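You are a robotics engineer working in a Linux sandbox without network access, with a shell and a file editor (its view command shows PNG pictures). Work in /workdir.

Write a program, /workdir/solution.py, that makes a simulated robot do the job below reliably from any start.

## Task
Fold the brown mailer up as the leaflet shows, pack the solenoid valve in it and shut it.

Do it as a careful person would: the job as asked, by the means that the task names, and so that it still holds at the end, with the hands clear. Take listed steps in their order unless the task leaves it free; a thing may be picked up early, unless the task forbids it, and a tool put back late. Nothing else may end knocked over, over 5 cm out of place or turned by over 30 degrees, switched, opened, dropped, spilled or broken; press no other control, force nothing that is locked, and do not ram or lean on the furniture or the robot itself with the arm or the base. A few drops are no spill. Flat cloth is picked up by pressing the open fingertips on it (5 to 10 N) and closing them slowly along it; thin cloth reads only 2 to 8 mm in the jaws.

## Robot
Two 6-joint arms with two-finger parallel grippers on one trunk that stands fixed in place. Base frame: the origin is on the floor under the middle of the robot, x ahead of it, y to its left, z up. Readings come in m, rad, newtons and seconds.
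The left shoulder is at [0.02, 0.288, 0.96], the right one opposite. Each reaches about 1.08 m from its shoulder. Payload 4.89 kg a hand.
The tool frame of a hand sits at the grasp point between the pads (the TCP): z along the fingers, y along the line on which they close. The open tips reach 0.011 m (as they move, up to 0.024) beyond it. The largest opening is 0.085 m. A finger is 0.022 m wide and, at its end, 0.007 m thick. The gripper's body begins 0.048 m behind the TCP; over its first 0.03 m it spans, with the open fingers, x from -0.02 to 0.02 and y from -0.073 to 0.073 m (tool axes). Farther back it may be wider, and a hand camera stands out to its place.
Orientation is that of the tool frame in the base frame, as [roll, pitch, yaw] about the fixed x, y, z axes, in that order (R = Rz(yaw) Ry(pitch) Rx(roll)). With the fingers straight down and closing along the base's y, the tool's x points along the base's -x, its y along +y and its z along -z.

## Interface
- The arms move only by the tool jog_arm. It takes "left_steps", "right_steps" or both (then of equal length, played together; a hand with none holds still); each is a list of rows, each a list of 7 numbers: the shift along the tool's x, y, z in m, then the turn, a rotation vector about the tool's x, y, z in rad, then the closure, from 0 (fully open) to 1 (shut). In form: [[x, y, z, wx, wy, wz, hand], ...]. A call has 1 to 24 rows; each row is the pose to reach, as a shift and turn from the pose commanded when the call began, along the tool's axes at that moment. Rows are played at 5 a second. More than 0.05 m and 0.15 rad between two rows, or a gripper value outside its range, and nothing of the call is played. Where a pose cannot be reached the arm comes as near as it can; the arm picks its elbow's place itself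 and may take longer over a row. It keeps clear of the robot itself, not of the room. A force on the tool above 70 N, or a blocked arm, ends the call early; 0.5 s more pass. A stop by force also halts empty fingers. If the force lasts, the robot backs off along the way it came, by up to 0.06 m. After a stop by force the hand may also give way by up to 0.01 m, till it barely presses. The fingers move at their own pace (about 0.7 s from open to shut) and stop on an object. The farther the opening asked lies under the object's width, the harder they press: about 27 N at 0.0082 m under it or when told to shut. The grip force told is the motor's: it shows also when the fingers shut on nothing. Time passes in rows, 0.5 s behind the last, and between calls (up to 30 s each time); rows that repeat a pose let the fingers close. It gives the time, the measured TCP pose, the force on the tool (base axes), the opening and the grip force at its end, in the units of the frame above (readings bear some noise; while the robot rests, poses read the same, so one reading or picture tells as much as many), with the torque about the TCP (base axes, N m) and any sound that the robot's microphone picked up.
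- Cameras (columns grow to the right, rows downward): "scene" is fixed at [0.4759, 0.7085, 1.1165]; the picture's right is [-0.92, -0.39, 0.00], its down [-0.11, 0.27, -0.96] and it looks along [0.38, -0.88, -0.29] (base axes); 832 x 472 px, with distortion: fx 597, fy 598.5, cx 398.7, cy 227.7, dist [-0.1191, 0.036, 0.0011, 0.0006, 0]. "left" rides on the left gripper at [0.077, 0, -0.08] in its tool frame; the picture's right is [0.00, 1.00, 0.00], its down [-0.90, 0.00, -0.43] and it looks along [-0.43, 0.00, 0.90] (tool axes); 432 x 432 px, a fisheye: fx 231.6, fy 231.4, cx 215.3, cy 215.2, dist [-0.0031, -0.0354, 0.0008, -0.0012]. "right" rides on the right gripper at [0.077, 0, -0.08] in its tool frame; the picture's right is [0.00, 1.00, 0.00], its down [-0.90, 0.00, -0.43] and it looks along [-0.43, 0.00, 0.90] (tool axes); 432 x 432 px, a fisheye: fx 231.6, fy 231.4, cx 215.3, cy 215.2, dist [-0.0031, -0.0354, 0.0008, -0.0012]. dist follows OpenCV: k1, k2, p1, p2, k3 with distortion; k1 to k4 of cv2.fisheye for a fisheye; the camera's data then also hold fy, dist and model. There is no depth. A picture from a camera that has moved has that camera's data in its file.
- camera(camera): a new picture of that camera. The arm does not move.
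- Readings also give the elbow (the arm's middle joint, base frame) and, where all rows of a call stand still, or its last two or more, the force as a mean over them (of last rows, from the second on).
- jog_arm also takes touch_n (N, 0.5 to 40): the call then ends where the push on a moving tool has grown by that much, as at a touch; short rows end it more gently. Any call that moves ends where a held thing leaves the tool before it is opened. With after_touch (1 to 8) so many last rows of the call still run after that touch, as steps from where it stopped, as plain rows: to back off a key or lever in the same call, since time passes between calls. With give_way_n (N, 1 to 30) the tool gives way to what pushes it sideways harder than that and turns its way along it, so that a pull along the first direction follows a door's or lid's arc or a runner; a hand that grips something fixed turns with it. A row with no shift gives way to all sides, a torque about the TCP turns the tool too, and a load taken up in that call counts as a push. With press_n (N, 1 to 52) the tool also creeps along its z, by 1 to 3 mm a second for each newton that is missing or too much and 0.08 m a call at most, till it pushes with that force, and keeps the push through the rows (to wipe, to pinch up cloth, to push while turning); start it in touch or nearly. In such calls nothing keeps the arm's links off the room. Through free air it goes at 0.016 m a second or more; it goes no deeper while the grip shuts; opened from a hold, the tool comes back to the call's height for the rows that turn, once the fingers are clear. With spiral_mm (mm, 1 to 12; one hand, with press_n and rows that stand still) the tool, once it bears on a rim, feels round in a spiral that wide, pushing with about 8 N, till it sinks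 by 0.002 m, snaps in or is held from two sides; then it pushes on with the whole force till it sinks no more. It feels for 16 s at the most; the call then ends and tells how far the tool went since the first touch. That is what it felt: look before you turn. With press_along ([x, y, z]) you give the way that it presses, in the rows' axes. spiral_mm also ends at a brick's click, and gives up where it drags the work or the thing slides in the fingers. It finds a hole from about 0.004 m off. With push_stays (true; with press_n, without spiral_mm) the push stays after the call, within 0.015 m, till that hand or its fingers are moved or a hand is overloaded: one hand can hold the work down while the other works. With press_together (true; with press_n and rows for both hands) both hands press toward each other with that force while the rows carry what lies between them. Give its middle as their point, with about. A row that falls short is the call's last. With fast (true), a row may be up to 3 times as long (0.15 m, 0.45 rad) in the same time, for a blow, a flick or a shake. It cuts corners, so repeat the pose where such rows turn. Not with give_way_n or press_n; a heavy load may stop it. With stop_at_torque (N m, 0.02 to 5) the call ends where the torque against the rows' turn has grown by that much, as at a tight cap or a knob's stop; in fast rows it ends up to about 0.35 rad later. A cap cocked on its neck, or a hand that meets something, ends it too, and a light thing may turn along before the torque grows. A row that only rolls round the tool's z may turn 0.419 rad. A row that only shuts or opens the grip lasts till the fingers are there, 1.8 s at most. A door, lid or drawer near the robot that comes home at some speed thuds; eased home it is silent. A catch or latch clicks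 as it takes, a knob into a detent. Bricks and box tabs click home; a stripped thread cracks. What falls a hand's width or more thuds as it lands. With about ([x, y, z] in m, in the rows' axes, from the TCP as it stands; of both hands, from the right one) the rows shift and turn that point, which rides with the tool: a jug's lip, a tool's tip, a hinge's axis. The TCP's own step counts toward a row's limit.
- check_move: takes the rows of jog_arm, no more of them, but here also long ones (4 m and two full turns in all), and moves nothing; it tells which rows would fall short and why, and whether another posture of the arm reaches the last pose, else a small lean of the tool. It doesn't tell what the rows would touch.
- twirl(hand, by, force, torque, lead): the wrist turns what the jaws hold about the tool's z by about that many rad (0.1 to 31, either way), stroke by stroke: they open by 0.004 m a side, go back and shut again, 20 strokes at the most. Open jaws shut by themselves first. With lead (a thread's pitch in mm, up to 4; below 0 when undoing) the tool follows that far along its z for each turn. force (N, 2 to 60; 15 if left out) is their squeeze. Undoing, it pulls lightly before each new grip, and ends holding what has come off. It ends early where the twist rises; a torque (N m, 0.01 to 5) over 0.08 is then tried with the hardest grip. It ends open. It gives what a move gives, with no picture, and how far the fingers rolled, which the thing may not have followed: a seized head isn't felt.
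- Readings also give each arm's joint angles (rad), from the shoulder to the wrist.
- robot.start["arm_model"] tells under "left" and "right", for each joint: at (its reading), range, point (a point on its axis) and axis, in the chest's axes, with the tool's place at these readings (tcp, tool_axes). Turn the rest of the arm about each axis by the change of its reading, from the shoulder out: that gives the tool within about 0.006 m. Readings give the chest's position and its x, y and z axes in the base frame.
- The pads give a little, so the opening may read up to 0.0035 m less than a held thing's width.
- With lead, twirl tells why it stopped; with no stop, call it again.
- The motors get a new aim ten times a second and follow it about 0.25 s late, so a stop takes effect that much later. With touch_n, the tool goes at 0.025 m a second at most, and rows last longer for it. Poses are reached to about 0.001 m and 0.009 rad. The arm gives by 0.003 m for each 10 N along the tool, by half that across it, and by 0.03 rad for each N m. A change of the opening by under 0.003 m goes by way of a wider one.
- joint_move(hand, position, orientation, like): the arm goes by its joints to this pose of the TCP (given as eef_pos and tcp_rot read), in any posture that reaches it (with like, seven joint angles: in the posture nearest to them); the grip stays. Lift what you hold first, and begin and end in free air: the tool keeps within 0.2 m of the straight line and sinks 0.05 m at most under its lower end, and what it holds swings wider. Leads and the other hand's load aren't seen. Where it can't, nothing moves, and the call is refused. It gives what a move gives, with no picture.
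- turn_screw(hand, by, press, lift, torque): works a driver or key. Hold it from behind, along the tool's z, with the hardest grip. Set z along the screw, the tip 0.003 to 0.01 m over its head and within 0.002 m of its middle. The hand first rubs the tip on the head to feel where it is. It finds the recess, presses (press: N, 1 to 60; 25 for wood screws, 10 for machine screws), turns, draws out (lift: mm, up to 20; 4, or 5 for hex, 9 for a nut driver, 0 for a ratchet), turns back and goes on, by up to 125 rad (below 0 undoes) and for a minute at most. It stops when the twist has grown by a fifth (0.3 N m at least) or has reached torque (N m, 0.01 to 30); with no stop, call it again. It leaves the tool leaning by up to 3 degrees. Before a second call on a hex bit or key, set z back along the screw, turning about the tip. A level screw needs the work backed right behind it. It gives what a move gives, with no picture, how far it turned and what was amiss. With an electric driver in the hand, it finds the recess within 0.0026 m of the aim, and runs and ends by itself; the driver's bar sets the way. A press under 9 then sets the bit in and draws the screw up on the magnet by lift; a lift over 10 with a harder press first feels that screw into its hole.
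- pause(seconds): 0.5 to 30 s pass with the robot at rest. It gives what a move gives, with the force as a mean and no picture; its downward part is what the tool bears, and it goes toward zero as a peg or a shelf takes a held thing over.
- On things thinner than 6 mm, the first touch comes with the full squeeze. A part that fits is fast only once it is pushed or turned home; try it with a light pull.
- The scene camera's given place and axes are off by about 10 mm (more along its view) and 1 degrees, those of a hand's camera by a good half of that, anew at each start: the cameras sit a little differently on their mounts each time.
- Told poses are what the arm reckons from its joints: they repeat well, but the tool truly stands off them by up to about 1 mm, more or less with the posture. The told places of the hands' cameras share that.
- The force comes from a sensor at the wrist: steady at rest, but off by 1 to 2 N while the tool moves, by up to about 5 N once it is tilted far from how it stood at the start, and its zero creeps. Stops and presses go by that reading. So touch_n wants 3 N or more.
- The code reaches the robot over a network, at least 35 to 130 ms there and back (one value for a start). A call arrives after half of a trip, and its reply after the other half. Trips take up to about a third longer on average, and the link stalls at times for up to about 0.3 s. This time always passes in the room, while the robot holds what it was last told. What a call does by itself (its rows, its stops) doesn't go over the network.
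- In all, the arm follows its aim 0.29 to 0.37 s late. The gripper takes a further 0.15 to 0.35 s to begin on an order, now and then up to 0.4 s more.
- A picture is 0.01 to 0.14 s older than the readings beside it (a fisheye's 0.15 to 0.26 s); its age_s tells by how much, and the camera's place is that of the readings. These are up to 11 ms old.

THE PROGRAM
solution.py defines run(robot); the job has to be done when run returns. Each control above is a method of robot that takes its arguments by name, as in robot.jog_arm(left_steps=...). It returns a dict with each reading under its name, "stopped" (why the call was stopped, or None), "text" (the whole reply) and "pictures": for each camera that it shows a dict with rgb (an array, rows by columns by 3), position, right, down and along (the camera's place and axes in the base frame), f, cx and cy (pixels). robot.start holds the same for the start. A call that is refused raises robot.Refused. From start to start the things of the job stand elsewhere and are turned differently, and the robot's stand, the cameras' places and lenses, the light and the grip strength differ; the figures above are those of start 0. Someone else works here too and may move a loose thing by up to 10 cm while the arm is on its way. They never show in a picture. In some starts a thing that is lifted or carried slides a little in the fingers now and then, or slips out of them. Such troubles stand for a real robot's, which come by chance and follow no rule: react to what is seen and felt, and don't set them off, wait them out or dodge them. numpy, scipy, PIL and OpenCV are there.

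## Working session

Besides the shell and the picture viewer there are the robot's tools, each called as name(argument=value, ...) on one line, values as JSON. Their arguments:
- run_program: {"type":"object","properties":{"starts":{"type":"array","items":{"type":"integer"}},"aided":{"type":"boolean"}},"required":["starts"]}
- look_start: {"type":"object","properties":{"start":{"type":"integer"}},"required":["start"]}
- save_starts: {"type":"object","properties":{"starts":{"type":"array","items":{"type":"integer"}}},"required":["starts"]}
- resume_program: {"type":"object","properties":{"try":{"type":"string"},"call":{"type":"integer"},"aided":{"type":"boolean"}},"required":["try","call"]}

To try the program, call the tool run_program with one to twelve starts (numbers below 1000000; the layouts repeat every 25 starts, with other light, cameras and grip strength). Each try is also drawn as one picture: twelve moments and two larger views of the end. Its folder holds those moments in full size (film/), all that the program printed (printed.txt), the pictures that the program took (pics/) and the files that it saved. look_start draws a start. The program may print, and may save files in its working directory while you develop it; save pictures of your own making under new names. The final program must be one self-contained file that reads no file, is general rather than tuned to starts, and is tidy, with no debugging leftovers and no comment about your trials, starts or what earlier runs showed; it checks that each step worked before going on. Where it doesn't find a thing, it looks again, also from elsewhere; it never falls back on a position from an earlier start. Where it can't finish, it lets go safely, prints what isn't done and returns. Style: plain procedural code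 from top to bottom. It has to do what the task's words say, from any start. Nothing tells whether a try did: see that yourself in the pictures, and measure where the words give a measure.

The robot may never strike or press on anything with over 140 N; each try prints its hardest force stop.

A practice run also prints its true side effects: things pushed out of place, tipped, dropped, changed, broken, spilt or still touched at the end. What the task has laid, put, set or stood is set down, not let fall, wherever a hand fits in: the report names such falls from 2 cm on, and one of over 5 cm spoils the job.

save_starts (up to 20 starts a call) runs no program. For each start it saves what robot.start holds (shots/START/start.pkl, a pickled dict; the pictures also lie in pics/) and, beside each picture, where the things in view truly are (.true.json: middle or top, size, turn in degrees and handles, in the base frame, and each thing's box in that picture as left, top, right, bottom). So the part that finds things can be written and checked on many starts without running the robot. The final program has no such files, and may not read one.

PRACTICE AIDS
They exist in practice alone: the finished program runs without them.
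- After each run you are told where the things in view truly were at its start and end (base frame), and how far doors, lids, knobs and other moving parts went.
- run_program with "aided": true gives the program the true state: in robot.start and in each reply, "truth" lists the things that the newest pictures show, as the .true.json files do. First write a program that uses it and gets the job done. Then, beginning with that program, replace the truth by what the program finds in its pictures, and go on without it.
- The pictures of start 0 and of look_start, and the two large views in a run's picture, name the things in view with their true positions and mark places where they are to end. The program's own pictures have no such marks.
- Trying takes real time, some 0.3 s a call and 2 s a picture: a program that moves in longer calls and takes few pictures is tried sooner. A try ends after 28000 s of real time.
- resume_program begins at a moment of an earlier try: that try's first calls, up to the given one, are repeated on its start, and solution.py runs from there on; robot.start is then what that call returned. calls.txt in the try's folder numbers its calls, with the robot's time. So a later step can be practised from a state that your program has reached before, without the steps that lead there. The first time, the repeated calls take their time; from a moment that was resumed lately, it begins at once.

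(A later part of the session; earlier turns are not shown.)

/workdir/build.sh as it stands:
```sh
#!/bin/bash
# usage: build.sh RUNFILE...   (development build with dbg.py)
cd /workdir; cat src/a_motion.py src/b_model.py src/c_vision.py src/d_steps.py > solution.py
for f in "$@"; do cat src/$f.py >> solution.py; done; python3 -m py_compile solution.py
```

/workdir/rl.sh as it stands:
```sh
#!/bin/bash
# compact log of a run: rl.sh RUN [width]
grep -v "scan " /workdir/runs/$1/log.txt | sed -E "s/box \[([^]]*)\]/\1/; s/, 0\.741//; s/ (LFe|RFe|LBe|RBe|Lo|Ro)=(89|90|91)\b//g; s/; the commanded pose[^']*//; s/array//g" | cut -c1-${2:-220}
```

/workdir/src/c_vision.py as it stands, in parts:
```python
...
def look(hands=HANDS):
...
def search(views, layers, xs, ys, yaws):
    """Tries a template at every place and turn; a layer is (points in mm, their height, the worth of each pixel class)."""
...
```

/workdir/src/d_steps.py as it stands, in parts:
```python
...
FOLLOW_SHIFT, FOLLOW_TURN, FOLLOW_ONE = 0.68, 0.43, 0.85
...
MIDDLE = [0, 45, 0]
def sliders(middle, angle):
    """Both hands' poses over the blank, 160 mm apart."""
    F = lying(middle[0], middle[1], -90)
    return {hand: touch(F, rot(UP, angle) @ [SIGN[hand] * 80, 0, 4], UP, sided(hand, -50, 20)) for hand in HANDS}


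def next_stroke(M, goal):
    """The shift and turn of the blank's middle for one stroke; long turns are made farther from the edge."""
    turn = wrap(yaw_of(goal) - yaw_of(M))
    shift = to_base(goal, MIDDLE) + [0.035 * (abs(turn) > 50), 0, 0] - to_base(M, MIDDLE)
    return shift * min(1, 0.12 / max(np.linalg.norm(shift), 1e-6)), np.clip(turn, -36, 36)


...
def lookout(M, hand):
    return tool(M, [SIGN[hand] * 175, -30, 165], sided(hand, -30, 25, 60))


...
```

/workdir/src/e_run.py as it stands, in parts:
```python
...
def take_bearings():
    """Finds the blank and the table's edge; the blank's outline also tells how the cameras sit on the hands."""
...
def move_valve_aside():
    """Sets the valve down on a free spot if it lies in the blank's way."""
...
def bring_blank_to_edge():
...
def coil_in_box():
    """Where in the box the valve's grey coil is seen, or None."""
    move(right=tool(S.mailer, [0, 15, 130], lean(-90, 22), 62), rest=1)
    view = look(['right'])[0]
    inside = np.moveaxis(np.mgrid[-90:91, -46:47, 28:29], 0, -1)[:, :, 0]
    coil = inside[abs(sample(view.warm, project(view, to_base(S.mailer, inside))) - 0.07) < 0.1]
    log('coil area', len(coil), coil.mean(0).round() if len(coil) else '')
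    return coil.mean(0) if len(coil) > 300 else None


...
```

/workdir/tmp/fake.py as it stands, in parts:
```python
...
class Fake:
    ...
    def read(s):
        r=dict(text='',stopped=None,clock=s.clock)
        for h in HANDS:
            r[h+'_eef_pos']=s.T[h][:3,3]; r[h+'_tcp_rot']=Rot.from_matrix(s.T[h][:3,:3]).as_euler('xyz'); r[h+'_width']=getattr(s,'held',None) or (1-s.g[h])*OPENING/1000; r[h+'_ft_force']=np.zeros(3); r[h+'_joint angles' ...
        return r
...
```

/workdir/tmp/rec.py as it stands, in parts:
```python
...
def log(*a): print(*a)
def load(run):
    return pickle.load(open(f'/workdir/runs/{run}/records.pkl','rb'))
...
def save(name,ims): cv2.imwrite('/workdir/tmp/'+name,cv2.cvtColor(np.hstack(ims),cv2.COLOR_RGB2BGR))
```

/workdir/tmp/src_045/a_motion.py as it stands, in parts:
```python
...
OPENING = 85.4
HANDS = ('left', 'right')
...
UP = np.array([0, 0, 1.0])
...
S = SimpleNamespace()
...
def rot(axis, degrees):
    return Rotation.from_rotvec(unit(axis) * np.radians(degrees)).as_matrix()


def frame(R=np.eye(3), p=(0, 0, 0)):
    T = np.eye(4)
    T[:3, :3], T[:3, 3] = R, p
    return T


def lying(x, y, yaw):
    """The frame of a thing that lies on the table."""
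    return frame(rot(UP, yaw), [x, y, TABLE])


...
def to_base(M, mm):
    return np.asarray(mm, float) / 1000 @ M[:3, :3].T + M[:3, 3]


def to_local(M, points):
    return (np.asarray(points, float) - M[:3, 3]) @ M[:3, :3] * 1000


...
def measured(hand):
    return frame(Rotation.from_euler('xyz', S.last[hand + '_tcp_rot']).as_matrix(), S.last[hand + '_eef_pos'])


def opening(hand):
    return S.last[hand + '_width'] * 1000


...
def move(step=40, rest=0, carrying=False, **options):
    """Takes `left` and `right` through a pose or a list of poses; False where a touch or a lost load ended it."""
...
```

run_program(starts=[102,103,114,116,136,139,141,148], aided=true)

```text
start 102: the program ran to its end; ended at 448 s after 219 calls; force stops 0; side effects: none; picture: runs/057_start102/film.png
truly, at the start (base frame, m): brown mailer middle [0.773, -0.018, 0.741], turned -94.0 degrees; solenoid valve middle [0.949, -0.243, 0.753], turned 119.0 degrees; brown mailer inside top [0.777, -0.018, 0.743], turned -94.0 degrees; brown mailer right inner wall middle [0.761, -0.2, 0.741], turned to 0.0 degrees (shut 90.0, open 0.0); brown mailer left front ear middle [0.7, 0.1, 0.741], turned to -0.0 degrees (shut 90.0, open 0.0); brown mailer left inner wall middle [0.784, 0.164, 0.741], turned to 0.0 degrees (shut 90.0, open 0.0); brown mailer left wall top middle [0.783, 0.134, 0.741], turned to 0.0 degrees (shut 90.0, open 0.0); brown mailer right wall top middle [0.763, -0.17, 0.741], turned to 0.0 degrees (shut 90.0, open 0.0); brown mailer left outer wall middle [0.781, 0.103, 0.741], turned to -0.0 degrees (shut 90.0, open 0.0); brown mailer right front ear middle [0.686, -0.126, 0.741], turned to -0.0 degrees (shut 90.0, open 0.0); brown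 mailer right outer wall middle [0.765, -0.139, 0.741], turned to -0.0 degrees (shut 90.0, open 0.0); brown mailer front wall middle [0.692, -0.013, 0.741], turned to -0.0 degrees (shut 90.0, open 0.0); brown mailer left back ear middle [0.86, 0.09, 0.741], turned to 0.0 degrees (shut 90.0, open 0.0); brown mailer right back ear middle [0.846, -0.136, 0.741], turned to 0.0 degrees (shut 90.0, open 0.0)
truly, at the end (base frame, m): brown mailer right wall top middle [0.751, -0.086, 0.797], turned to 88.0 degrees (shut 90.0, open 0.0); brown mailer left wall top middle [0.751, 0.094, 0.797], turned to 90.4 degrees (shut 90.0, open 0.0); brown mailer right outer wall middle [0.751, -0.089, 0.769], turned to 89.5 degrees (shut 90.0, open 0.0); brown mailer left outer wall middle [0.751, 0.098, 0.769], turned to 89.5 degrees (shut 90.0, open 0.0); brown mailer right inner wall middle [0.751, -0.082, 0.77], turned to 91.2 degrees (shut 90.0, open 0.0); brown mailer left inner wall middle [0.751, 0.091, 0.769], turned to 88.9 degrees (shut 90.0, open 0.0); brown mailer lid middle [0.751, 0.004, 0.794], turned to 91.1 degrees (shut 90.0, open 0.0); brown mailer front wall middle [0.697, 0.004, 0.769], turned to 89.0 degrees (shut 90.0, open 0.0)
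truly, parts that move: brown mailer right inner wall turns from 90 (shut) to 0 (open) degrees: 0 at the start, 0 to 108.3 on the way, 91.2 at the end; brown mailer left front ear turns from 90 (shut) to 0 (open) degrees: -0 at the start, -0 to 156.3 on the way, 89.5 at the end; brown mailer left inner wall turns from 90 (shut) to 0 (open) degrees: 0 at the start, 0 to 103 on the way, 88.9 at the end; brown mailer left wall top turns from 90 (shut) to 0 (open) degrees: 0 at the start, 0 to 99 on the way, 90.4 at the end; brown mailer right wall top turns from 90 (shut) to 0 (open) degrees: 0 at the start, 0 to 99 on the way, 88 at the end; brown mailer left outer wall turns from 90 (shut) to 0 (open) degrees: -0 at the start, -0 to 90.4 on the way, 89.5 at the end; brown mailer right front ear turns from 90 (shut) to 0 (open) degrees: -0 at the start, -0 to 159.9 on the way, 89.5 at the end; brown mailer right outer wall turns from 90 (shut) to 0 (open) degrees: -0 at the start, -0 to 90.5 on the way, 89.5 at the end
The mailer is folded, packed and shut.

start 103: the program ran to its end; ended at 455 s after 214 calls; force stops 0; side effects: none; picture: runs/057_start103/film.png
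truly, at the start (base frame, m): brown mailer middle [0.78, 0.001, 0.741], turned -49.0 degrees; solenoid valve middle [0.833, -0.332, 0.753], turned 167.0 degrees; brown mailer inside top [0.783, 0.003, 0.743], turned -49.0 degrees; brown mailer left inner wall middle [0.661, 0.139, 0.741], turned to 0.0 degrees (shut 90.0, open 0.0); brown mailer left wall top middle [0.681, 0.116, 0.741], turned to 0.0 degrees (shut 90.0, open 0.0); brown mailer left front ear middle [0.645, 0.034, 0.741], turned to -0.0 degrees (shut 90.0, open 0.0); brown mailer left outer wall middle [0.701, 0.092, 0.741], turned to -0.0 degrees (shut 90.0, open 0.0); brown mailer left back ear middle [0.766, 0.139, 0.741], turned to 0.0 degrees (shut 90.0, open 0.0)
truly, at the end (base frame, m): brown mailer left wall top middle [0.703, 0.09, 0.796], turned to 90.5 degrees (shut 90.0, open 0.0); brown mailer right wall top middle [0.703, -0.091, 0.797], turned to 89.3 degrees (shut 90.0, open 0.0); brown mailer left outer wall middle [0.703, 0.093, 0.769], turned to 89.5 degrees (shut 90.0, open 0.0); brown mailer right outer wall middle [0.703, -0.094, 0.769], turned to 89.5 degrees (shut 90.0, open 0.0); brown mailer left lid wing middle [0.703, 0.08, 0.774], turned to 95.0 degrees (shut 90.0, open 0.0); brown mailer left inner wall middle [0.703, 0.086, 0.769], turned to 88.7 degrees (shut 90.0, open 0.0); brown mailer right inner wall middle [0.703, -0.087, 0.77], turned to 90.0 degrees (shut 90.0, open 0.0); brown mailer lid middle [0.703, 0.0, 0.794], turned to 91.1 degrees (shut 90.0, open 0.0); brown mailer front wall middle [0.648, -0.001, 0.769], turned to 89.0 degrees (shut 90.0, open 0.0); brown mailer back wall middle [0.756, 0.0, 0.769], turned to 91.4 degrees (shut 90.0, open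 0.0)
truly, parts that move: brown mailer left inner wall turns from 90 (shut) to 0 (open) degrees: 0 at the start, 0 to 106 on the way, 88.7 at the end; brown mailer left wall top turns from 90 (shut) to 0 (open) degrees: 0 at the start, 0 to 99.2 on the way, 90.5 at the end; brown mailer left front ear turns from 90 (shut) to 0 (open) degrees: -0 at the start, -0 to 156.2 on the way, 89.5 at the end; brown mailer left outer wall turns from 90 (shut) to 0 (open) degrees: -0 at the start, -0 to 90.5 on the way, 89.5 at the end; brown mailer left back ear turns from 90 (shut) to 0 (open) degrees: 0 at the start, -1.1 to 155.2 on the way, 89.5 at the end; brown mailer front wall turns from 90 (shut) to 0 (open) degrees: 0 at the start, -0.9 to 131.9 on the way, 89 at the end; brown mailer right front ear turns from 90 (shut) to 0 (open) degrees: -0 at the start, -0 to 159 on the way, 89.5 at the end; brown mailer left lid wing turns from 90 (shut) to 0 (open) degrees: 0 at the start, 0 to 163.7 on the way, 95 at the end
The mailer is folded, packed and shut.

start 114: the program ran to its end; ended at 454 s after 224 calls; force stops 0; side effects: none; picture: runs/057_start114/film.png
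truly, at the start (base frame, m): brown mailer middle [0.747, 0.035, 0.741], turned -114.0 degrees; solenoid valve middle [0.732, -0.276, 0.753], turned 86.0 degrees; brown mailer inside top [0.751, 0.033, 0.743], turned -114.0 degrees; brown mailer right inner wall middle [0.673, -0.131, 0.741], turned to 0.0 degrees (shut 90.0, open 0.0); brown mailer right wall top middle [0.685, -0.103, 0.741], turned to 0.0 degrees (shut 90.0, open 0.0); brown mailer right outer wall middle [0.698, -0.075, 0.741], turned to -0.0 degrees (shut 90.0, open 0.0); brown mailer right back ear middle [0.774, -0.101, 0.741], turned to 0.0 degrees (shut 90.0, open 0.0); brown mailer right front ear middle [0.628, -0.035, 0.741], turned to -0.0 degrees (shut 90.0, open 0.0); brown mailer left front ear middle [0.721, 0.172, 0.741], turned to -0.0 degrees (shut 90.0, open 0.0); brown mailer right lid wing middle [0.853, -0.125, 0.741], turned to 0.0 degrees (shut 90.0, open 0.0); brown mailer front wall middle [0.673, 0.068, 0.741], turned to 0.0 degrees (shut 90.0, open 0.0); brown mailer left outer wall middle [0.797, 0.145, 0.741], turned to -0.0 degrees (shut 90.0, open 0.0); brown mailer left wall top middle [0.81, 0.174, 0.741], turned to 0.0 degrees (shut 90.0, open 0.0); brown mailer left inner wall middle [0.822, 0.201, 0.741], turned to 0.0 degrees (shut 90.0, open 0.0); brown mailer back wall middle [0.822, 0.002, 0.741], turned to -0.0 degrees (shut 90.0, open 0.0); brown mailer left back ear middle [0.867, 0.106, 0.741], turned to 0.0 degrees (shut 90.0, open 0.0)
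truly, at the end (base frame, m): brown mailer left wall top middle [0.647, 0.079, 0.796], turned to 90.7 degrees (shut 90.0, open 0.0); brown mailer right wall top middle [0.684, -0.098, 0.797], turned to 87.6 degrees (shut 90.0, open 0.0); brown mailer left outer wall middle [0.647, 0.082, 0.769], turned to 89.5 degrees (shut 90.0, open 0.0); brown mailer right outer wall middle [0.685, -0.101, 0.769], turned to 89.5 degrees (shut 90.0, open 0.0); brown mailer left lid wing middle [0.65, 0.069, 0.774], turned to 94.3 degrees (shut 90.0, open 0.0); brown mailer left inner wall middle [0.648, 0.075, 0.769], turned to 88.6 degrees (shut 90.0, open 0.0); brown mailer right inner wall middle [0.684, -0.094, 0.77], turned to 91.7 degrees (shut 90.0, open 0.0); brown mailer lid middle [0.666, -0.009, 0.794], turned to 91.1 degrees (shut 90.0, open 0.0); brown mailer front wall middle [0.612, -0.021, 0.769], turned to 88.7 degrees (shut 90.0, open 0.0); brown mailer back wall middle [0.718, 0.002, 0.769], turned to 91.4 degrees (shut 90.0, open 0.0)
truly, parts that move: brown mailer right inner wall turns from 90 (shut) to 0 (open) degrees: 0 at the start, 0 to 110 on the way, 91.7 at the end; brown mailer right wall top turns from 90 (shut) to 0 (open) degrees: 0 at the start, 0 to 99.3 on the way, 87.6 at the end; brown mailer right outer wall turns from 90 (shut) to 0 (open) degrees: -0 at the start, -0 to 90.5 on the way, 89.5 at the end; brown mailer right back ear turns from 90 (shut) to 0 (open) degrees: 0 at the start, -0.7 to 153.6 on the way, 89.5 at the end; brown mailer right front ear turns from 90 (shut) to 0 (open) degrees: -0 at the start, -0.1 to 156.4 on the way, 89.5 at the end; brown mailer left front ear turns from 90 (shut) to 0 (open) degrees: -0 at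 the start, -0 to 156.7 on the way, 89.5 at the end; brown mailer right lid wing turns from 90 (shut) to 0 (open) degrees: 0 at the start, -0.2 to 164.6 on the way, 95.3 at the end; brown mailer front wall turns from 90 (shut) to 0 (open) degrees: 0 at the start, -0.9 to 134.1 on the way, 88.7 at the end
The mailer is folded, packed and shut.

start 116: the program ran to its end; ended at 460 s after 215 calls; force stops 0; side effects: none; picture: runs/057_start116/film.png
truly, at the start (base frame, m): brown mailer middle [0.736, 0.031, 0.741], turned -127.0 degrees; solenoid valve middle [0.747, -0.278, 0.753], turned 33.0 degrees; brown mailer inside top [0.739, 0.029, 0.743], turned -127.0 degrees; brown mailer left front ear middle [0.741, 0.17, 0.741], turned to -0.0 degrees (shut 90.0, open 0.0); brown mailer left inner wall middle [0.846, 0.176, 0.741], turned to 0.0 degrees (shut 90.0, open 0.0); brown mailer left wall top middle [0.828, 0.152, 0.741], turned to 0.0 degrees (shut 90.0, open 0.0); brown mailer left outer wall middle [0.809, 0.127, 0.741], turned to -0.0 degrees (shut 90.0, open 0.0); brown mailer front wall middle [0.671, 0.08, 0.741], turned to 0.0 degrees (shut 90.0, open 0.0); brown mailer left back ear middle [0.868, 0.073, 0.741], turned to 0.0 degrees (shut 90.0, open 0.0); brown mailer right lid wing middle [0.803, -0.148, 0.741], turned to 0.0 degrees (shut 90.0, open 0.0); brown mailer right back ear middle [0.731, -0.108, 0.741], turned to 0.0 degrees (shut 90.0, open 0.0); brown mailer right inner wall middle [0.625, -0.114, 0.741], turned to 0.0 degrees (shut 90.0, open 0.0); brown mailer right wall top middle [0.644, -0.09, 0.741], turned to 0.0 degrees (shut 90.0, open 0.0); brown mailer right outer wall middle [0.663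, -0.065, 0.741], turned to -0.0 degrees (shut 90.0, open 0.0); brown mailer back wall middle [0.801, -0.018, 0.741], turned to -0.0 degrees (shut 90.0, open 0.0); brown mailer right front ear middle [0.603, -0.011, 0.741], turned to -0.0 degrees (shut 90.0, open 0.0)
truly, at the end (base frame, m): brown mailer right wall top middle [0.654, -0.09, 0.797], turned to 88.7 degrees (shut 90.0, open 0.0); brown mailer left wall top middle [0.656, 0.09, 0.797], turned to 90.2 degrees (shut 90.0, open 0.0); brown mailer right outer wall middle [0.654, -0.093, 0.769], turned to 89.5 degrees (shut 90.0, open 0.0); brown mailer left outer wall middle [0.656, 0.094, 0.769], turned to 89.5 degrees (shut 90.0, open 0.0); brown mailer left lid wing middle [0.656, 0.081, 0.774], turned to 94.8 degrees (shut 90.0, open 0.0); brown mailer right inner wall middle [0.654, -0.086, 0.77], turned to 90.6 degrees (shut 90.0, open 0.0); brown mailer left inner wall middle [0.656, 0.087, 0.769], turned to 89.0 degrees (shut 90.0, open 0.0); brown mailer lid middle [0.655, 0.0, 0.794], turned to 91.1 degrees (shut 90.0, open 0.0); brown mailer front wall middle [0.6, 0.001, 0.769], turned to 88.7 degrees (shut 90.0, open 0.0); brown mailer tuck flap middle [0.603, 0.001, 0.768], turned to 88.4 degrees (shut 90.0, open 0.0); brown mailer back wall middle [0.708, 0.0, 0.769], turned to 91.4 degrees (shut 90.0, open 0.0)
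truly, parts that move: brown mailer left front ear turns from 90 (shut) to 0 (open) degrees: -0 at the start, -0.3 to 156.9 on the way, 89.5 at the end; brown mailer left inner wall turns from 90 (shut) to 0 (open) degrees: 0 at the start, 0 to 109.2 on the way, 89 at the end; brown mailer left wall top turns from 90 (shut) to 0 (open) degrees: 0 at the start, 0 to 99.4 on the way, 90.2 at the end; brown mailer left outer wall turns from 90 (shut) to 0 (open) degrees: -0 at the start, -0 to 90.5 on the way, 89.5 at the end; brown mailer front wall turns from 90 (shut) to 0 (open) degrees: 0 at the start, -1 to 134.3 on the way, 88.7 at the end; brown mailer left back ear turns from 90 (shut) to 0 (open) degrees: 0 at the start, -0.7 to 154.7 on the way, 89.5 at the end; brown mailer right lid wing turns from 90 (shut) to 0 (open) degrees: 0 at the start, -0.7 to 161.5 on the way, 93.4 at the end; brown mailer right back ear turns from 90 (shut) to 0 (open) degrees: 0 at the start, -0.7 to 152.8 on the way, 89.5 at the end
The mailer is folded, packed and shut.

start 136: the program ran to its end; ended at 512 s after 261 calls; force stops 1, the hardest at 70 N; side effects: none; picture: runs/057_start136/film.png
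truly, at the start (base frame, m): brown mailer middle [0.838, 0.088, 0.741], turned 56.0 degrees; solenoid valve middle [0.88, -0.205, 0.753], turned 122.0 degrees; brown mailer inside top [0.834, 0.09, 0.743], turned 56.0 degrees; brown mailer tuck flap middle [0.641, 0.221, 0.741], turned to -0.0 degrees (shut 90.0, open 0.0); brown mailer lid middle [0.704, 0.179, 0.741], turned to -0.0 degrees (shut 90.0, open 0.0); brown mailer left lid wing middle [0.646, 0.095, 0.741], turned to 0.0 degrees (shut 90.0, open 0.0); brown mailer right lid wing middle [0.761, 0.263, 0.741], turned to 0.0 degrees (shut 90.0, open 0.0); brown mailer back wall middle [0.77, 0.134, 0.741], turned to -0.0 degrees (shut 90.0, open 0.0); brown mailer left back ear middle [0.708, 0.039, 0.741], turned to 0.0 degrees (shut 90.0, open 0.0); brown mailer left inner wall middle [0.735, -0.063, 0.741], turned to 0.0 degrees (shut 90.0, open 0.0); brown mailer right back ear middle [0.835, 0.227, 0.741], turned to 0.0 degrees (shut 90.0, open 0.0); brown mailer left wall top middle [0.752, -0.038, 0.741], turned to 0.0 degrees (shut 90.0, open 0.0); brown mailer left outer wall middle [0.77, -0.012, 0.741], turned to -0.0 degrees (shut 90.0, open 0.0)
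truly, at the end (base frame, m): brown mailer middle [0.657, 0.003, 0.741], turned -87.0 degrees; brown mailer right wall top middle [0.662, -0.087, 0.797], turned to 89.1 degrees (shut 90.0, open 0.0); brown mailer left wall top middle [0.651, 0.093, 0.797], turned to 90.2 degrees (shut 90.0, open 0.0); brown mailer right outer wall middle [0.662, -0.091, 0.769], turned to 89.5 degrees (shut 90.0, open 0.0); brown mailer left outer wall middle [0.651, 0.096, 0.769], turned to 89.5 degrees (shut 90.0, open 0.0); brown mailer right inner wall middle [0.662, -0.084, 0.77], turned to 90.1 degrees (shut 90.0, open 0.0); brown mailer left inner wall middle [0.652, 0.089, 0.769], turned to 89.1 degrees (shut 90.0, open 0.0); brown mailer lid middle [0.657, 0.003, 0.794], turned to 90.9 degrees (shut 90.0, open 0.0); brown mailer front wall middle [0.602, -0.001, 0.769], turned to 88.3 degrees (shut 90.0, open 0.0); brown mailer tuck flap middle [0.605, 0.0, 0.768], turned to 88.6 degrees (shut 90.0, open 0.0); brown mailer back wall middle [0.71, 0.006, 0.769], turned to 91.3 degrees (shut 90.0, open 0.0)
truly, parts that move: brown mailer tuck flap turns from 90 (shut) to 0 (open) degrees: -0 at the start, -0.9 to 112.9 on the way, 88.6 at the end; brown mailer lid turns from 90 (shut) to 0 (open) degrees: -0 at the start, -9.6 to 90.9 on the way, 90.9 at the end; brown mailer left lid wing turns from 90 (shut) to 0 (open) degrees: 0 at the start, 0 to 161.2 on the way, 93.3 at the end; brown mailer right lid wing turns from 90 (shut) to 0 (open) degrees: 0 at the start, -0.3 to 164.2 on the way, 95.2 at the end; brown mailer back wall turns from 90 (shut) to 0 (open) degrees: -0 at the start, -0.6 to 134.7 on the way, 91.3 at the end; brown mailer left back ear turns from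 90 (shut) to 0 (open) degrees: 0 at the start, -0.8 to 152.3 on the way, 89.5 at the end; brown mailer left inner wall turns from 90 (shut) to 0 (open) degrees: 0 at the start, 0 to 108.6 on the way, 89.1 at the end; brown mailer right back ear turns from 90 (shut) to 0 (open) degrees: 0 at the start, -0.8 to 153.5 on the way, 89.5 at the end
The mailer is folded, packed and shut.

start 139: the program ran to its end; ended at 438 s after 215 calls; force stops 0; side effects: none; picture: runs/057_start139/film.png
truly, at the start (base frame, m): brown mailer middle [0.747, 0.035, 0.741], turned -114.0 degrees; solenoid valve middle [0.732, -0.276, 0.753], turned 86.0 degrees; brown mailer inside top [0.751, 0.033, 0.743], turned -114.0 degrees; brown mailer front wall middle [0.673, 0.068, 0.741], turned to 0.0 degrees (shut 90.0, open 0.0); brown mailer left front ear middle [0.721, 0.172, 0.741], turned to -0.0 degrees (shut 90.0, open 0.0); brown mailer right front ear middle [0.628, -0.035, 0.741], turned to -0.0 degrees (shut 90.0, open 0.0); brown mailer right inner wall middle [0.673, -0.131, 0.741], turned to 0.0 degrees (shut 90.0, open 0.0); brown mailer left outer wall middle [0.797, 0.145, 0.741], turned to -0.0 degrees (shut 90.0, open 0.0); brown mailer right wall top middle [0.685, -0.103, 0.741], turned to 0.0 degrees (shut 90.0, open 0.0); brown mailer left wall top middle [0.81, 0.174, 0.741], turned to 0.0 degrees (shut 90.0, open 0.0); brown mailer right outer wall middle [0.698, -0.075, 0.741], turned to -0.0 degrees (shut 90.0, open 0.0); brown mailer left inner wall middle [0.822, 0.201, 0.741], turned to 0.0 degrees (shut 90.0, open 0.0); brown mailer right back ear middle [0.774, -0.101, 0.741], turned to 0.0 degrees (shut 90.0, open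 0.0); brown mailer back wall middle [0.822, 0.002, 0.741], turned to -0.0 degrees (shut 90.0, open 0.0); brown mailer left back ear middle [0.867, 0.106, 0.741], turned to 0.0 degrees (shut 90.0, open 0.0); brown mailer right lid wing middle [0.853, -0.125, 0.741], turned to 0.0 degrees (shut 90.0, open 0.0)
truly, at the end (base frame, m): brown mailer right wall top middle [0.653, -0.087, 0.797], turned to 88.2 degrees (shut 90.0, open 0.0); brown mailer left wall top middle [0.649, 0.093, 0.797], turned to 90.2 degrees (shut 90.0, open 0.0); brown mailer right outer wall middle [0.653, -0.09, 0.769], turned to 89.5 degrees (shut 90.0, open 0.0); brown mailer left outer wall middle [0.648, 0.097, 0.769], turned to 89.5 degrees (shut 90.0, open 0.0); brown mailer right inner wall middle [0.653, -0.083, 0.77], turned to 91.1 degrees (shut 90.0, open 0.0); brown mailer left inner wall middle [0.649, 0.09, 0.769], turned to 89.1 degrees (shut 90.0, open 0.0); brown mailer lid middle [0.651, 0.003, 0.794], turned to 91.1 degrees (shut 90.0, open 0.0); brown mailer front wall middle [0.596, 0.002, 0.769], turned to 88.9 degrees (shut 90.0, open 0.0); brown mailer back wall middle [0.704, 0.005, 0.769], turned to 91.4 degrees (shut 90.0, open 0.0)
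truly, parts that move: brown mailer front wall turns from 90 (shut) to 0 (open) degrees: 0 at the start, -0.9 to 134.1 on the way, 88.9 at the end; brown mailer left front ear turns from 90 (shut) to 0 (open) degrees: -0 at the start, -0 to 156.2 on the way, 89.5 at the end; brown mailer right front ear turns from 90 (shut) to 0 (open) degrees: -0 at the start, -0.1 to 158.4 on the way, 89.5 at the end; brown mailer right inner wall turns from 90 (shut) to 0 (open) degrees: 0 at the start, 0 to 105.1 on the way, 91.1 at the end; brown mailer left outer wall turns from 90 (shut) to 0 (open) degrees: -0 at the start, -0 to 90.5 on the way, 89.5 at the end; brown mailer right wall top turns from 90 (shut) to 0 (open) degrees: 0 at the start, -0.1 to 99 on the way, 88.2 at the end; brown mailer left wall top turns from 90 (shut) to 0 (open) degrees: 0 at the start, 0 to 99.2 on the way, 90.2 at the end; brown mailer right outer wall turns from 90 (shut) to 0 (open) degrees: -0 at the start, -0 to 90.5 on the way, 89.5 at the end
The mailer is folded, packed and shut.

start 141: the program ran to its end; ended at 464 s after 222 calls; force stops 0; side effects: none; picture: runs/057_start141/film.png
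truly, at the start (base frame, m): brown mailer middle [0.736, 0.031, 0.741], turned -127.0 degrees; solenoid valve middle [0.747, -0.278, 0.753], turned 33.0 degrees; brown mailer inside top [0.739, 0.029, 0.743], turned -127.0 degrees; brown mailer right inner wall middle [0.625, -0.114, 0.741], turned to 0.0 degrees (shut 90.0, open 0.0); brown mailer right wall top middle [0.644, -0.09, 0.741], turned to 0.0 degrees (shut 90.0, open 0.0); brown mailer front wall middle [0.671, 0.08, 0.741], turned to 0.0 degrees (shut 90.0, open 0.0); brown mailer left front ear middle [0.741, 0.17, 0.741], turned to -0.0 degrees (shut 90.0, open 0.0); brown mailer right outer wall middle [0.663, -0.065, 0.741], turned to -0.0 degrees (shut 90.0, open 0.0); brown mailer right front ear middle [0.603, -0.011, 0.741], turned to -0.0 degrees (shut 90.0, open 0.0); brown mailer right back ear middle [0.731, -0.108, 0.741], turned to 0.0 degrees (shut 90.0, open 0.0); brown mailer right lid wing middle [0.803, -0.148, 0.741], turned to 0.0 degrees (shut 90.0, open 0.0); brown mailer left outer wall middle [0.809, 0.127, 0.741], turned to -0.0 degrees (shut 90.0, open 0.0); brown mailer left wall top middle [0.828, 0.152, 0.741], turned to 0.0 degrees (shut 90.0, open 0.0); brown mailer left inner wall middle [0.846, 0.176, 0.741], turned to 0.0 degrees (shut 90.0, open 0.0)
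truly, at the end (base frame, m): brown mailer left wall top middle [0.654, 0.093, 0.796], turned to 91.0 degrees (shut 90.0, open 0.0); brown mailer right wall top middle [0.66, -0.087, 0.797], turned to 88.4 degrees (shut 90.0, open 0.0); brown mailer left outer wall middle [0.654, 0.097, 0.769], turned to 89.5 degrees (shut 90.0, open 0.0); brown mailer right outer wall middle [0.66, -0.09, 0.769], turned to 89.5 degrees (shut 90.0, open 0.0); brown mailer left inner wall middle [0.654, 0.09, 0.769], turned to 88.3 degrees (shut 90.0, open 0.0); brown mailer right inner wall middle [0.66, -0.083, 0.77], turned to 90.8 degrees (shut 90.0, open 0.0); brown mailer lid middle [0.657, 0.003, 0.794], turned to 91.1 degrees (shut 90.0, open 0.0); brown mailer front wall middle [0.603, 0.002, 0.769], turned to 89.0 degrees (shut 90.0, open 0.0); brown mailer back wall middle [0.71, 0.005, 0.769], turned to 91.4 degrees (shut 90.0, open 0.0)
truly, parts that move: brown mailer right inner wall turns from 90 (shut) to 0 (open) degrees: 0 at the start, 0 to 106.9 on the way, 90.8 at the end; brown mailer right wall top turns from 90 (shut) to 0 (open) degrees: 0 at the start, 0 to 99.4 on the way, 88.4 at the end; brown mailer front wall turns from 90 (shut) to 0 (open) degrees: 0 at the start, -0.9 to 134.2 on the way, 89 at the end; brown mailer left front ear turns from 90 (shut) to 0 (open) degrees: -0 at the start, -0.2 to 156.5 on the way, 89.5 at the end; brown mailer right outer wall turns from 90 (shut) to 0 (open) degrees: -0 at the start, -0 to 90.5 on the way, 89.5 at the end; brown mailer right front ear turns from 90 (shut) to 0 (open) degrees: -0 at the start, -0.2 to 158.4 on the way, 89.5 at the end; brown mailer right back ear turns from 90 (shut) to 0 (open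) degrees: 0 at the start, -0.6 to 152.1 on the way, 89.5 at the end; brown mailer right lid wing turns from 90 (shut) to 0 (open) degrees: 0 at the start, -0.4 to 162.9 on the way, 94.3 at the end
The mailer is folded, packed and shut.

start 148: the program ran to its end; ended at 503 s after 255 calls; force stops 0; side effects: none; picture: runs/057_start148/film.png
truly, at the start (base frame, m): brown mailer middle [0.789, -0.123, 0.741], turned 32.0 degrees; solenoid valve middle [0.818, -0.279, 0.753], turned 75.0 degrees; brown mailer inside top [0.787, -0.12, 0.743], turned 32.0 degrees; brown mailer tuck flap middle [0.664, 0.079, 0.741], turned to -0.0 degrees (shut 90.0, open 0.0); brown mailer left inner wall middle [0.634, -0.219, 0.741], turned to 0.0 degrees (shut 90.0, open 0.0); brown mailer left lid wing middle [0.617, -0.039, 0.741], turned to 0.0 degrees (shut 90.0, open 0.0); brown mailer lid middle [0.704, 0.014, 0.741], turned to -0.0 degrees (shut 90.0, open 0.0); brown mailer left wall top middle [0.66, -0.203, 0.741], turned to 0.0 degrees (shut 90.0, open 0.0); brown mailer left front ear middle [0.735, -0.251, 0.741], turned to -0.0 degrees (shut 90.0, open 0.0); brown mailer left outer wall middle [0.686, -0.187, 0.741], turned to -0.0 degrees (shut 90.0, open 0.0); brown mailer left back ear middle [0.65, -0.115, 0.741], turned to 0.0 degrees (shut 90.0, open 0.0); brown mailer right lid wing middle [0.79, 0.068, 0.741], turned to 0.0 degrees (shut 90.0, open 0.0); brown mailer back wall middle [0.746, -0.054, 0.741], turned to -0.0 degrees (shut 90.0, open 0.0); brown mailer right back ear middle [0.843, 0.005, 0.741], turned to 0.0 degrees (shut 90.0, open 0.0)
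truly, at the end (base frame, m): brown mailer left wall top middle [0.643, 0.09, 0.796], turned to 90.5 degrees (shut 90.0, open 0.0); brown mailer right wall top middle [0.652, -0.09, 0.797], turned to 88.5 degrees (shut 90.0, open 0.0); brown mailer left front ear middle [0.611, 0.088, 0.769], turned to 89.4 degrees (shut 90.0, open 0.0); brown mailer left outer wall middle [0.643, 0.093, 0.769], turned to 89.5 degrees (shut 90.0, open 0.0); brown mailer right outer wall middle [0.652, -0.093, 0.769], turned to 89.5 degrees (shut 90.0, open 0.0); brown mailer left lid wing middle [0.644, 0.08, 0.774], turned to 96.4 degrees (shut 90.0, open 0.0); brown mailer left inner wall middle [0.643, 0.086, 0.769], turned to 88.8 degrees (shut 90.0, open 0.0); brown mailer right inner wall middle [0.651, -0.086, 0.77], turned to 90.8 degrees (shut 90.0, open 0.0); brown mailer lid middle [0.648, 0.0, 0.794], turned to 91.1 degrees (shut 90.0, open 0.0); brown mailer front wall middle [0.592, -0.003, 0.769], turned to 87.0 degrees (shut 90.0, open 0.0); brown mailer tuck flap middle [0.596, -0.003, 0.768], turned to 88.3 degrees (shut 90.0, open 0.0); brown mailer back wall middle [0.701, 0.003, 0.769], turned to 91.4 degrees (shut 90.0, open 0.0)
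truly, parts that move: brown mailer tuck flap turns from 90 (shut) to 0 (open) degrees: -0 at the start, -2.1 to 108.2 on the way, 88.3 at the end; brown mailer left inner wall turns from 90 (shut) to 0 (open) degrees: 0 at the start, 0 to 110.2 on the way, 88.8 at the end; brown mailer left lid wing turns from 90 (shut) to 0 (open) degrees: 0 at the start, -1.6 to 166.4 on the way, 96.4 at the end; brown mailer lid turns from 90 (shut) to 0 (open) degrees: -0 at the start, -10.1 to 91.2 on the way, 91.1 at the end; brown mailer left wall top turns from 90 (shut) to 0 (open) degrees: 0 at the start, 0 to 99.3 on the way, 90.5 at the end; brown mailer left front ear turns from 90 (shut) to 0 (open) degrees: -0 at the start, -0.7 to 158.4 on the way, 89.4 at the end; brown mailer left outer wall turns from 90 (shut) to 0 (open) degrees: -0 at the start, -0 to 90.5 on the way, 89.5 at the end; brown mailer left back ear turns from 90 (shut) to 0 (open) degrees: 0 at the start, -1.9 to 154.2 on the way, 89.5 at the end
The mailer is folded, packed and shut.
```

```bash
cd /workdir; rm -rf tmp/src_057; cp -r src tmp/src_057
for r in runs/057_start*; do n=$(basename $r); echo "$n"; grep -E "eased|rolled|roof:" $r/log.txt | sed -n '1,3p;6p' | sed -E "s/box \[([^]]*)\]/\1/; s/, 0\.741//; s/ Ro=[0-9]+//; s/\[[0-9]+ [0-9]+s\] //; s/ (LFe|RFe|LBe|RBe|Lo)=(89|90|91)\b//g; s/\|.*//" | cut -c1-120; done; echo; ./rl.sh 057_start114 200 | tail -32; grep -B3 -A2 "passed its limit" runs/057_start136/log.txt | cut -c1-220
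```

```text
057_start102
eased: 0.71, -0.001 y-90 F=89 Lt=54 Li=12 
rolled: 0.71, -0.001 y-90 F=89 B=86 RBe=88 Lt=99 Li=32 
released: 0.711, -0.001 y-90 F=89 Lt=79 Li=100 
rolled: 0.712, -0.001 y-91 F=89 B=86 Lt=91 Li=89 Rt=99 Ri=31 
057_start103
eased: 0.66, -0.002 y-90 lid=-3 RBe=88 Lt=53 Li=12 
rolled: 0.66, -0.002 y-90 F=89 B=87 RBe=88 Lt=99 Li=30 
released: 0.661, -0.004 y-90 F=90 RFe=92 Lt=79 Li=100 
rolled: 0.663, -0.004 y-91 F=90 Lt=92 Li=89 Rt=99 Ri=33 
057_start114
eased: 0.611, 0.0 y-89 F=89 RFe=88 Lt=54 Li=12 
rolled: 0.611, 0.0 y-89 F=88 B=88 RFe=88 Lt=99 Li=32 
released: 0.611, 0.0 y-90 lid=-4 RFe=87 Lt=78 Li=101 
rolled: 0.614, -0.001 y-89 F=89 Lt=92 Li=89 Rt=99 Ri=31 
057_start116
eased: 0.61, 0.0 y-91 lid=-5 Lt=54 Li=12 
rolled: 0.61, 0.0 y-91 F=88 B=89 Lt=99 Li=32 
released: 0.611, -0.001 y-91 F=89 Lt=78 Li=101 
rolled: 0.615, -0.002 y-92 F=89 Lt=91 Li=89 Rt=99 Ri=32 
057_start136
eased: 0.61, -0.002 y-87 F=89 RFe=88 Lt=54 Li=12 
rolled: 0.611, -0.002 y-87 F=88 RFe=88 Lt=99 Li=33 
released: 0.611, -0.001 y-88 F=88 RFe=87 Lt=78 Li=101 
rolled: 0.612, -0.001 y-88 F=89 Lt=91 Li=89 Rt=99 Ri=32 
057_start139
eased: 0.608, -0.002 y-89 F=89 Lt=54 Li=12 
rolled: 0.608, -0.002 y-89 F=88 B=87 Lt=99 Li=32 
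released: 0.609, -0.002 y-90 lid=-3 Lt=78 Li=101 
rolled: 0.61, -0.002 y-90 F=89 Lt=91 Li=89 Rt=99 Ri=32 
057_start141
eased: 0.61, 0.0 y-89 F=89 Lt=55 Li=12 
rolled: 0.61, 0.0 y-89 F=89 Lt=99 Li=33 
released: 0.611, -0.001 y-89 F=89 Lt=79 Li=100 
rolled: 0.612, -0.001 y-89 F=89 Lt=92 Li=88 Rt=99 Ri=32 
057_start148
eased: 0.608, -0.001 y-88 F=89 Lt=51 Li=16 
rolled: 0.609, -0.001 y-88 F=88 B=88 Lt=99 Li=32 
released: 0.608, -0.004 y-88 F=87 RFe=93 RBe=92 Lt=79 Li=100 
rolled: 0.609, -0.004 y-88 F=87 B=86 RFe=92 Lt=92 Li=89 Rt=99 Ri=32 

[127 262s] squeezed: 0.614, 0.0 y-89 F=89 Lt=92 Li=88 Rt=70 Ri=110 | l -88,1,57.1 F-1,-3,25 w0 | r 90,-0,15.6 F4,-1,11 w9
[129 268s] released: 0.614, 0.0 y-89 Lt=92 Li=88 Rt=77 Ri=102 | l -88,2,57.1 F-1,-3,25 w0 | r 89,-1,90.4 F-0,-0,-0 w0
   ! 131 ['heard: click, click']
[132 274s] roof: 0.614, -0.001 y-89 Lt=92 Li=88 Rt=89 Ri=92 | l -88,2,57.1 F-0,-2,23 w0 | r 89,1,56.9 F-0,-4,20 w0
[138 282s] == survey at 0.035,-0.001,-88.7 err 0.6,0.6,0.2 B=87 F=88/90 Lt=78/91 Rt=90/88 Ri=90/92 [142, 171]
[140 287s] pressed: 0.614, 0.0 y-89 F=89 B=87 Lt=91 Li=88 Rt=88 Ri=92 | r -1,5,4.5 F2,-3,11 w0
[141 289s] dragged: 0.654, 0.002 y-89 F=89 B=87 Lt=91 Li=88 Rt=88 Ri=92 | r 0,55,4.2 F-0,-4,11 w0
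[145 293s] == survey at 0.074,0.002,-88.8 err 0.3,-1.2,0.1 Lt=78/91 [266, 298]
valve score 0.84
valve score 0.24
[151 299s] == survey at 0.075,0.002,-88.7 err -0.1,-1.0,0.1 Lt=78/91 [276, 292]
coil area 0 
valve score 0.66
valve score 0.66
valve score 0.81
[164 317s] == survey at 0.091,-0.007,-79.0 err -0.6,-0.1,-0.1 Lt=78/91 [287]
[167 324s] set down: 0.671, -0.008 y-79 F=89 B=87 Lt=91 Li=88 Rt=88 Ri=92 VALVE [-1.0, 4.0, 16.0] t0 | r -1,-11,8.7 F1,-1,0 w30
[172 329s] == survey at 0.091,-0.008,-78.8 err -0.4,-0.4,0.2 Lt=78/91 [283, 293]
coil area 836 [ -0. -10.  28.]
[176 338s] pinched: 0.67, -0.008, 0.742 y-79 B=87 lid=3 Lt=91 Li=88 Rt=88 Ri=92 | l -115,87,116.6 F0,1,-0 w0 | r 35,57,147.6 F-1,0,0 w3
[178 347s] wing: 0.669, -0.009 y-79 F=89 B=87 lid=3 Lt=91 Li=88 Rt=88 Lw=163 | l -52,38,117.0 F0,-1,1 w0 | r 35,57,147.8 F1,1,0 w3
[183 355s] == survey at 0.090,-0.009,-78.6 err -0.3,-0.8,0.2 Lt=78/91 Lw=99/94 [316, 286]
[185 362s] pinched: 0.669, -0.009, 0.742 y-79 B=87 lid=3 Lt=91 Li=88 Rt=88 Ri=92 Lw=94 | l -35,56,147.6 F1,1,-1 w3 | r 115,87,115.1 F-1,-1,1 w0
[187 370s] wing: 0.667, -0.009, 0.742 y-79 F=89 B=87 lid=3 Lt=91 Rt=88 Ri=92 Lw=94 Rw=165 | l -35,56,147.7 F-0,2,-1 w3 | r 53,38,116.2 F2,-2,1 w0
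[192 378s] == survey at 0.088,-0.009,-78.8 err 0.1,-0.8,0.1 Lt=78/91 Rw=97/95 [306, 335]
[196 389s] flap pinched: 0.668, -0.009, 0.742 y-79 F=89 B=87 lid=5 Lt=91 Li=88 Rt=88 Lw=94 Rw=95 | l -88,-25,57.9 F-0,-4,19 w0
[198 395s] flap: 0.67, -0.009 y-78 F=89 B=84 tuck=97 Lt=91 Li=88 Rt=88 Lw=94 Rw=95 | l -88,-23,57.8 F1,-0,20 w0
[208 412s] == survey at 0.092,-0.008,-78.5 err 0.1,-0.7,-0.4 Lt=78/91 lid=25 tuck=53/53 [384, 395]
[211 423s] tucked: 0.669, -0.009 y-78 F=89 B=91 lid=66 tuck=112 Lt=91 Li=89 Rt=88 Lw=94 Rw=95 | l -0,64,43.1 F0,4,0 w0 | r 1,-27,76.7 F0,-4,3 w44
[214 433s] shut: 0.668, -0.009 y-78 F=89 B=91 lid=91 tuck=88 Lt=91 Li=89 Rt=88 Ri=92 Lw=94 Rw=95 VALVE [-1.0, 1.0, 16.0] t0 | l -0,63,43.1 F0,1,-0 w0 | r 0,-36,54.0 F0,-2,11 w45
   ! 215 ['stopped in row 3 (right hand): the held thing left the tool'] ['l', ([ 2.,  0., -1.]), ([-0.1,  0.2, -0.2])] ['r', ([ 0.,  1., -0.]), ([-0.1,  0. , -0. ])]
[221 449s] == survey at 0.085,-0.009,-78.2 err 0.2,-1.2,-0.1 Lt=78/91 lid=88/91 tuck=88 [430, 355]
[43 64s] dragged: box [0.708, -0.052, 0.741] y-20  | l 13,118,6.1 F-4,4,11 w0 | r -88,-6,6.1 F5,-3,11 w0
search 1.76 [266, 240]
[47 67s] == slide at 0.127,-0.051,-20.4 err -0.5,0.6,-0.3
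   ! 50 ['stopped in row 6 (left hand): the force on the tool passed its limit at 70 N (the readings are from after the '] ['l', array([-1.,  0.,  1.]), array([ 0. , -0.1,  0.1])] ['r', array([-0.,  1.,  1.]), array([-0.
search 1.76 [252, 253]
[56 81s] == slide at 0.110,-0.040,-34.3 err -0.6,0.5,-0.2
```

```bash
cd /workdir && python3 - <<'E'
exec(open('/workdir/tmp/rec.py').read())
rs=load('057_start114')
ims=[]
for r in rs:
    if 143<=r['call']<=165:
        t={x['name']:x for x in r['truth'] or []}
        v=t.get('solenoid valve'); m=t.get('brown mailer')
        L=r['last']
        print(r['call'],r['hand'],'valve',v and (v['centre'],v['yaw']),'box',m and (m['centre'],m['yaw']),'R',np.round(L['right_eef_pos'],3),np.round(np.degrees(L['right_tcp_rot'])))
        if r['hand']=='right': ims.append(r['pic']['rgb'])
save('v.png',ims[-4:])
E
sed -n 145,166p runs/057_start114/calls.txt | tr '\n' ';'; ls runs/057_start114/film
```

```text
144 left valve ([0.732, -0.276, 0.753], 86.0) box ([0.655, 0.002, 0.741], -89.0) R [ 0.626 -0.184  0.928] [158.  12. 179.]
145 right valve ([0.732, -0.276, 0.753], 86.0) box ([0.655, 0.002, 0.741], -89.0) R [ 0.626 -0.184  0.928] [158.  12. 179.]
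147 right valve ([0.798, -0.244, 0.753], 76.0) box ([0.655, 0.002, 0.741], -89.0) R [ 0.71  -0.274  0.804] [-180.   15.  174.]
150 left valve ([0.798, -0.244, 0.753], 76.0) box ([0.655, 0.002, 0.741], -89.0) R [ 0.622 -0.182  0.928] [158.  12. 179.]
151 right valve ([0.798, -0.244, 0.753], 76.0) box ([0.655, 0.002, 0.741], -89.0) R [ 0.622 -0.182  0.928] [158.  12. 179.]
153 right valve ([0.798, -0.244, 0.753], 76.0) box ([0.655, 0.002, 0.741], -89.0) R [0.662 0.003 0.887] [-180.   22. -179.]
155 right valve ([0.798, -0.244, 0.753], 76.0) box ([0.671, -0.008, 0.741], -79.0) R [ 0.776 -0.24   0.804] [-180.   15.  165.]
162 left valve ([0.663, -0.238, 0.769], 91.0) box ([0.671, -0.008, 0.741], -79.0) R [ 0.641 -0.239  0.784] [-180.   15. -179.]
164 left valve ([0.663, -0.238, 0.769], 91.0) box ([0.671, -0.008, 0.741], -79.0) R [ 0.641 -0.239  0.784] [-180.   15. -179.]
145 292.9 s camera;146 295.9 s jog_arm;147 296.1 s camera;148 297.6 s jog_arm;149 299.4 s jog_arm;150 299.4 s camera;151 299.6 s camera;152 301.7 s jog_arm;153 301.8 s camera;154 305.4 s jog_arm;155 305.6 s camera;156 306.6 s jog_arm;157 308.6 s jog_arm;158 310.9 s jog_arm;159 311.8 s jog_arm;160 314.3 s jog_arm;161 315.4 s jog_arm;162 315.5 s camera;163 316.9 s jog_arm;164 317.0 s camera;165 320.6 s jog_arm;166 321.9 s jog_arm;00_0s.png
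01_24s.png
02_50s.png
03_73s.png
04_103s.png
05_132s.png
06_168s.png
07_211s.png
08_262s.png
09_309s.png
10_385s.png
11_454s.png
```

View /workdir/tmp/v.png

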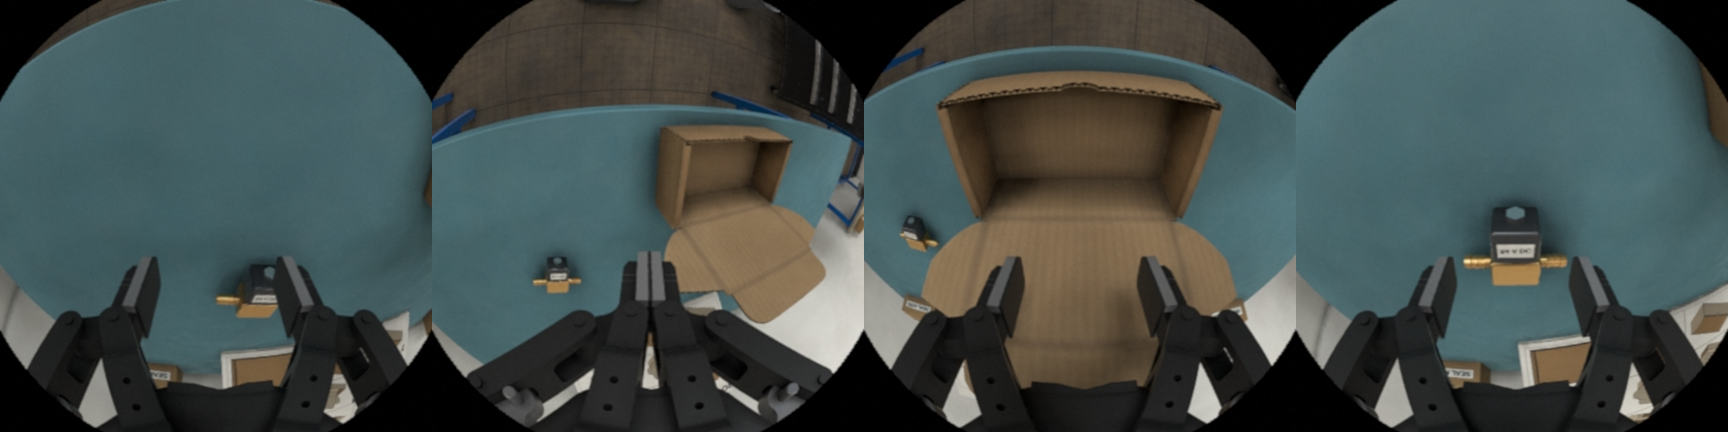

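```bash
cd /workdir && python3 - <<'E'
p='src/e_run.py'; s=open(p).read()
s=s.replace("""    view = look(['right'])[0]
    inside""","""    view = look(['right'])[0]
    move(right=lookout(S.mailer, 'right'))
    inside""")
open(p,'w').write(s)
E
cat > tmp/q2.py <<'E'
exec(open('/workdir/tmp/rec.py').read())
import glob, re
for f in sorted(glob.glob('/workdir/runs/0[345]*_start*/log.txt')):
    run=f.split('/')[-2]
    if int(run[:3])<37 or 50<int(run[:3])<57: continue
    L=open(f).read().split('\n')
    n=sum('== slide' in l for l in L)
    for i,l in enumerate(L):
        if 'passed its limit' in l and i and '== slide' in L[i-1]:
            m=re.search(r'at (\S+),(\S+),(\S+) err',L[i-1]); x,y,yaw=map(float,m.groups())
            row=int(re.search(r'row (\d+)',l)[1]); hand=re.search(r'\((\w+) hand',l)[1]
            S.edge=0.6; M=lying(0.6+x,y,yaw); shift,turn=next_stroke(M,lying(0.63,0,-90))
            drag_,swing=shift/FOLLOW_SHIFT,turn/FOLLOW_TURN
            start=to_base(M,MIDDLE)-(drag_-shift)/2
            start[0]=max(start[0],S.edge+0.015+0.08*abs(np.sin(np.radians(swing/2)))-min(drag_[0],0))
            out=[]
            for t in (0,0.25,0.5,0.75,1):
                P=sliders(start+t*drag_,(t-0.5)*swing)[hand][0]
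                tip=to_base(P,UP*24)
                C=M@frame(p=np.divide(MIDDLE,1000)); C=frame(p=shift*t)@C@frame(rot(UP,turn*t))@frame(p=-np.divide(MIDDLE,1000))
                out.append(np.round(to_local(C,tip)[:2]).astype(int).tolist())
            print(run,hand,'row',row,'yaw',yaw,out,re.search(r'at (\d+) N',l)[1])
E
python3 tmp/q2.py; cat runs/04[4-6]_start*/log.txt runs/050_start*/log.txt runs/057_start*/log.txt | grep -c "== slide"
```

```text
040_start15 right row 8 yaw 135.5 [[-22, 135], [-28, 129], [-36, 117], [-44, 99], [-52, 77]] 70
040_start15 right row 6 yaw -164.8 [[65, 88], [56, 101], [44, 112], [30, 119], [16, 123]] 70
045_start6 left row 7 yaw -63.2 [[-79, 68], [-81, 66], [-78, 65], [-69, 63], [-56, 62]] 70
050_start111 left row 8 yaw -28.6 [[-70, 72], [-66, 87], [-58, 100], [-48, 109], [-35, 115]] 70
057_start136 left row 6 yaw -20.4 [[-63, 83], [-58, 97], [-50, 108], [-39, 114], [-26, 117]] 70
176
```

```bash
cd /workdir && cat > src/x.py <<'E'


SLIDING_PRESS = 9


def run(robot):
    S.robot, S.last, S.clicks, S.carrying, S.fold = robot, robot.start, 0, False, {}
    S.aim = {hand: (measured(hand), 1 - opening(hand) / OPENING) for hand in HANDS}
    S.mounts = {hand: np.zeros(6) for hand in HANDS}
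    try:
        take_bearings()
        move_valve_aside()
        bring_blank_to_edge()
        print('ok')
    except Failed as t:
        print('Not done', t)
E
./build.sh e_run x dbg
```

```text
(no output)
```

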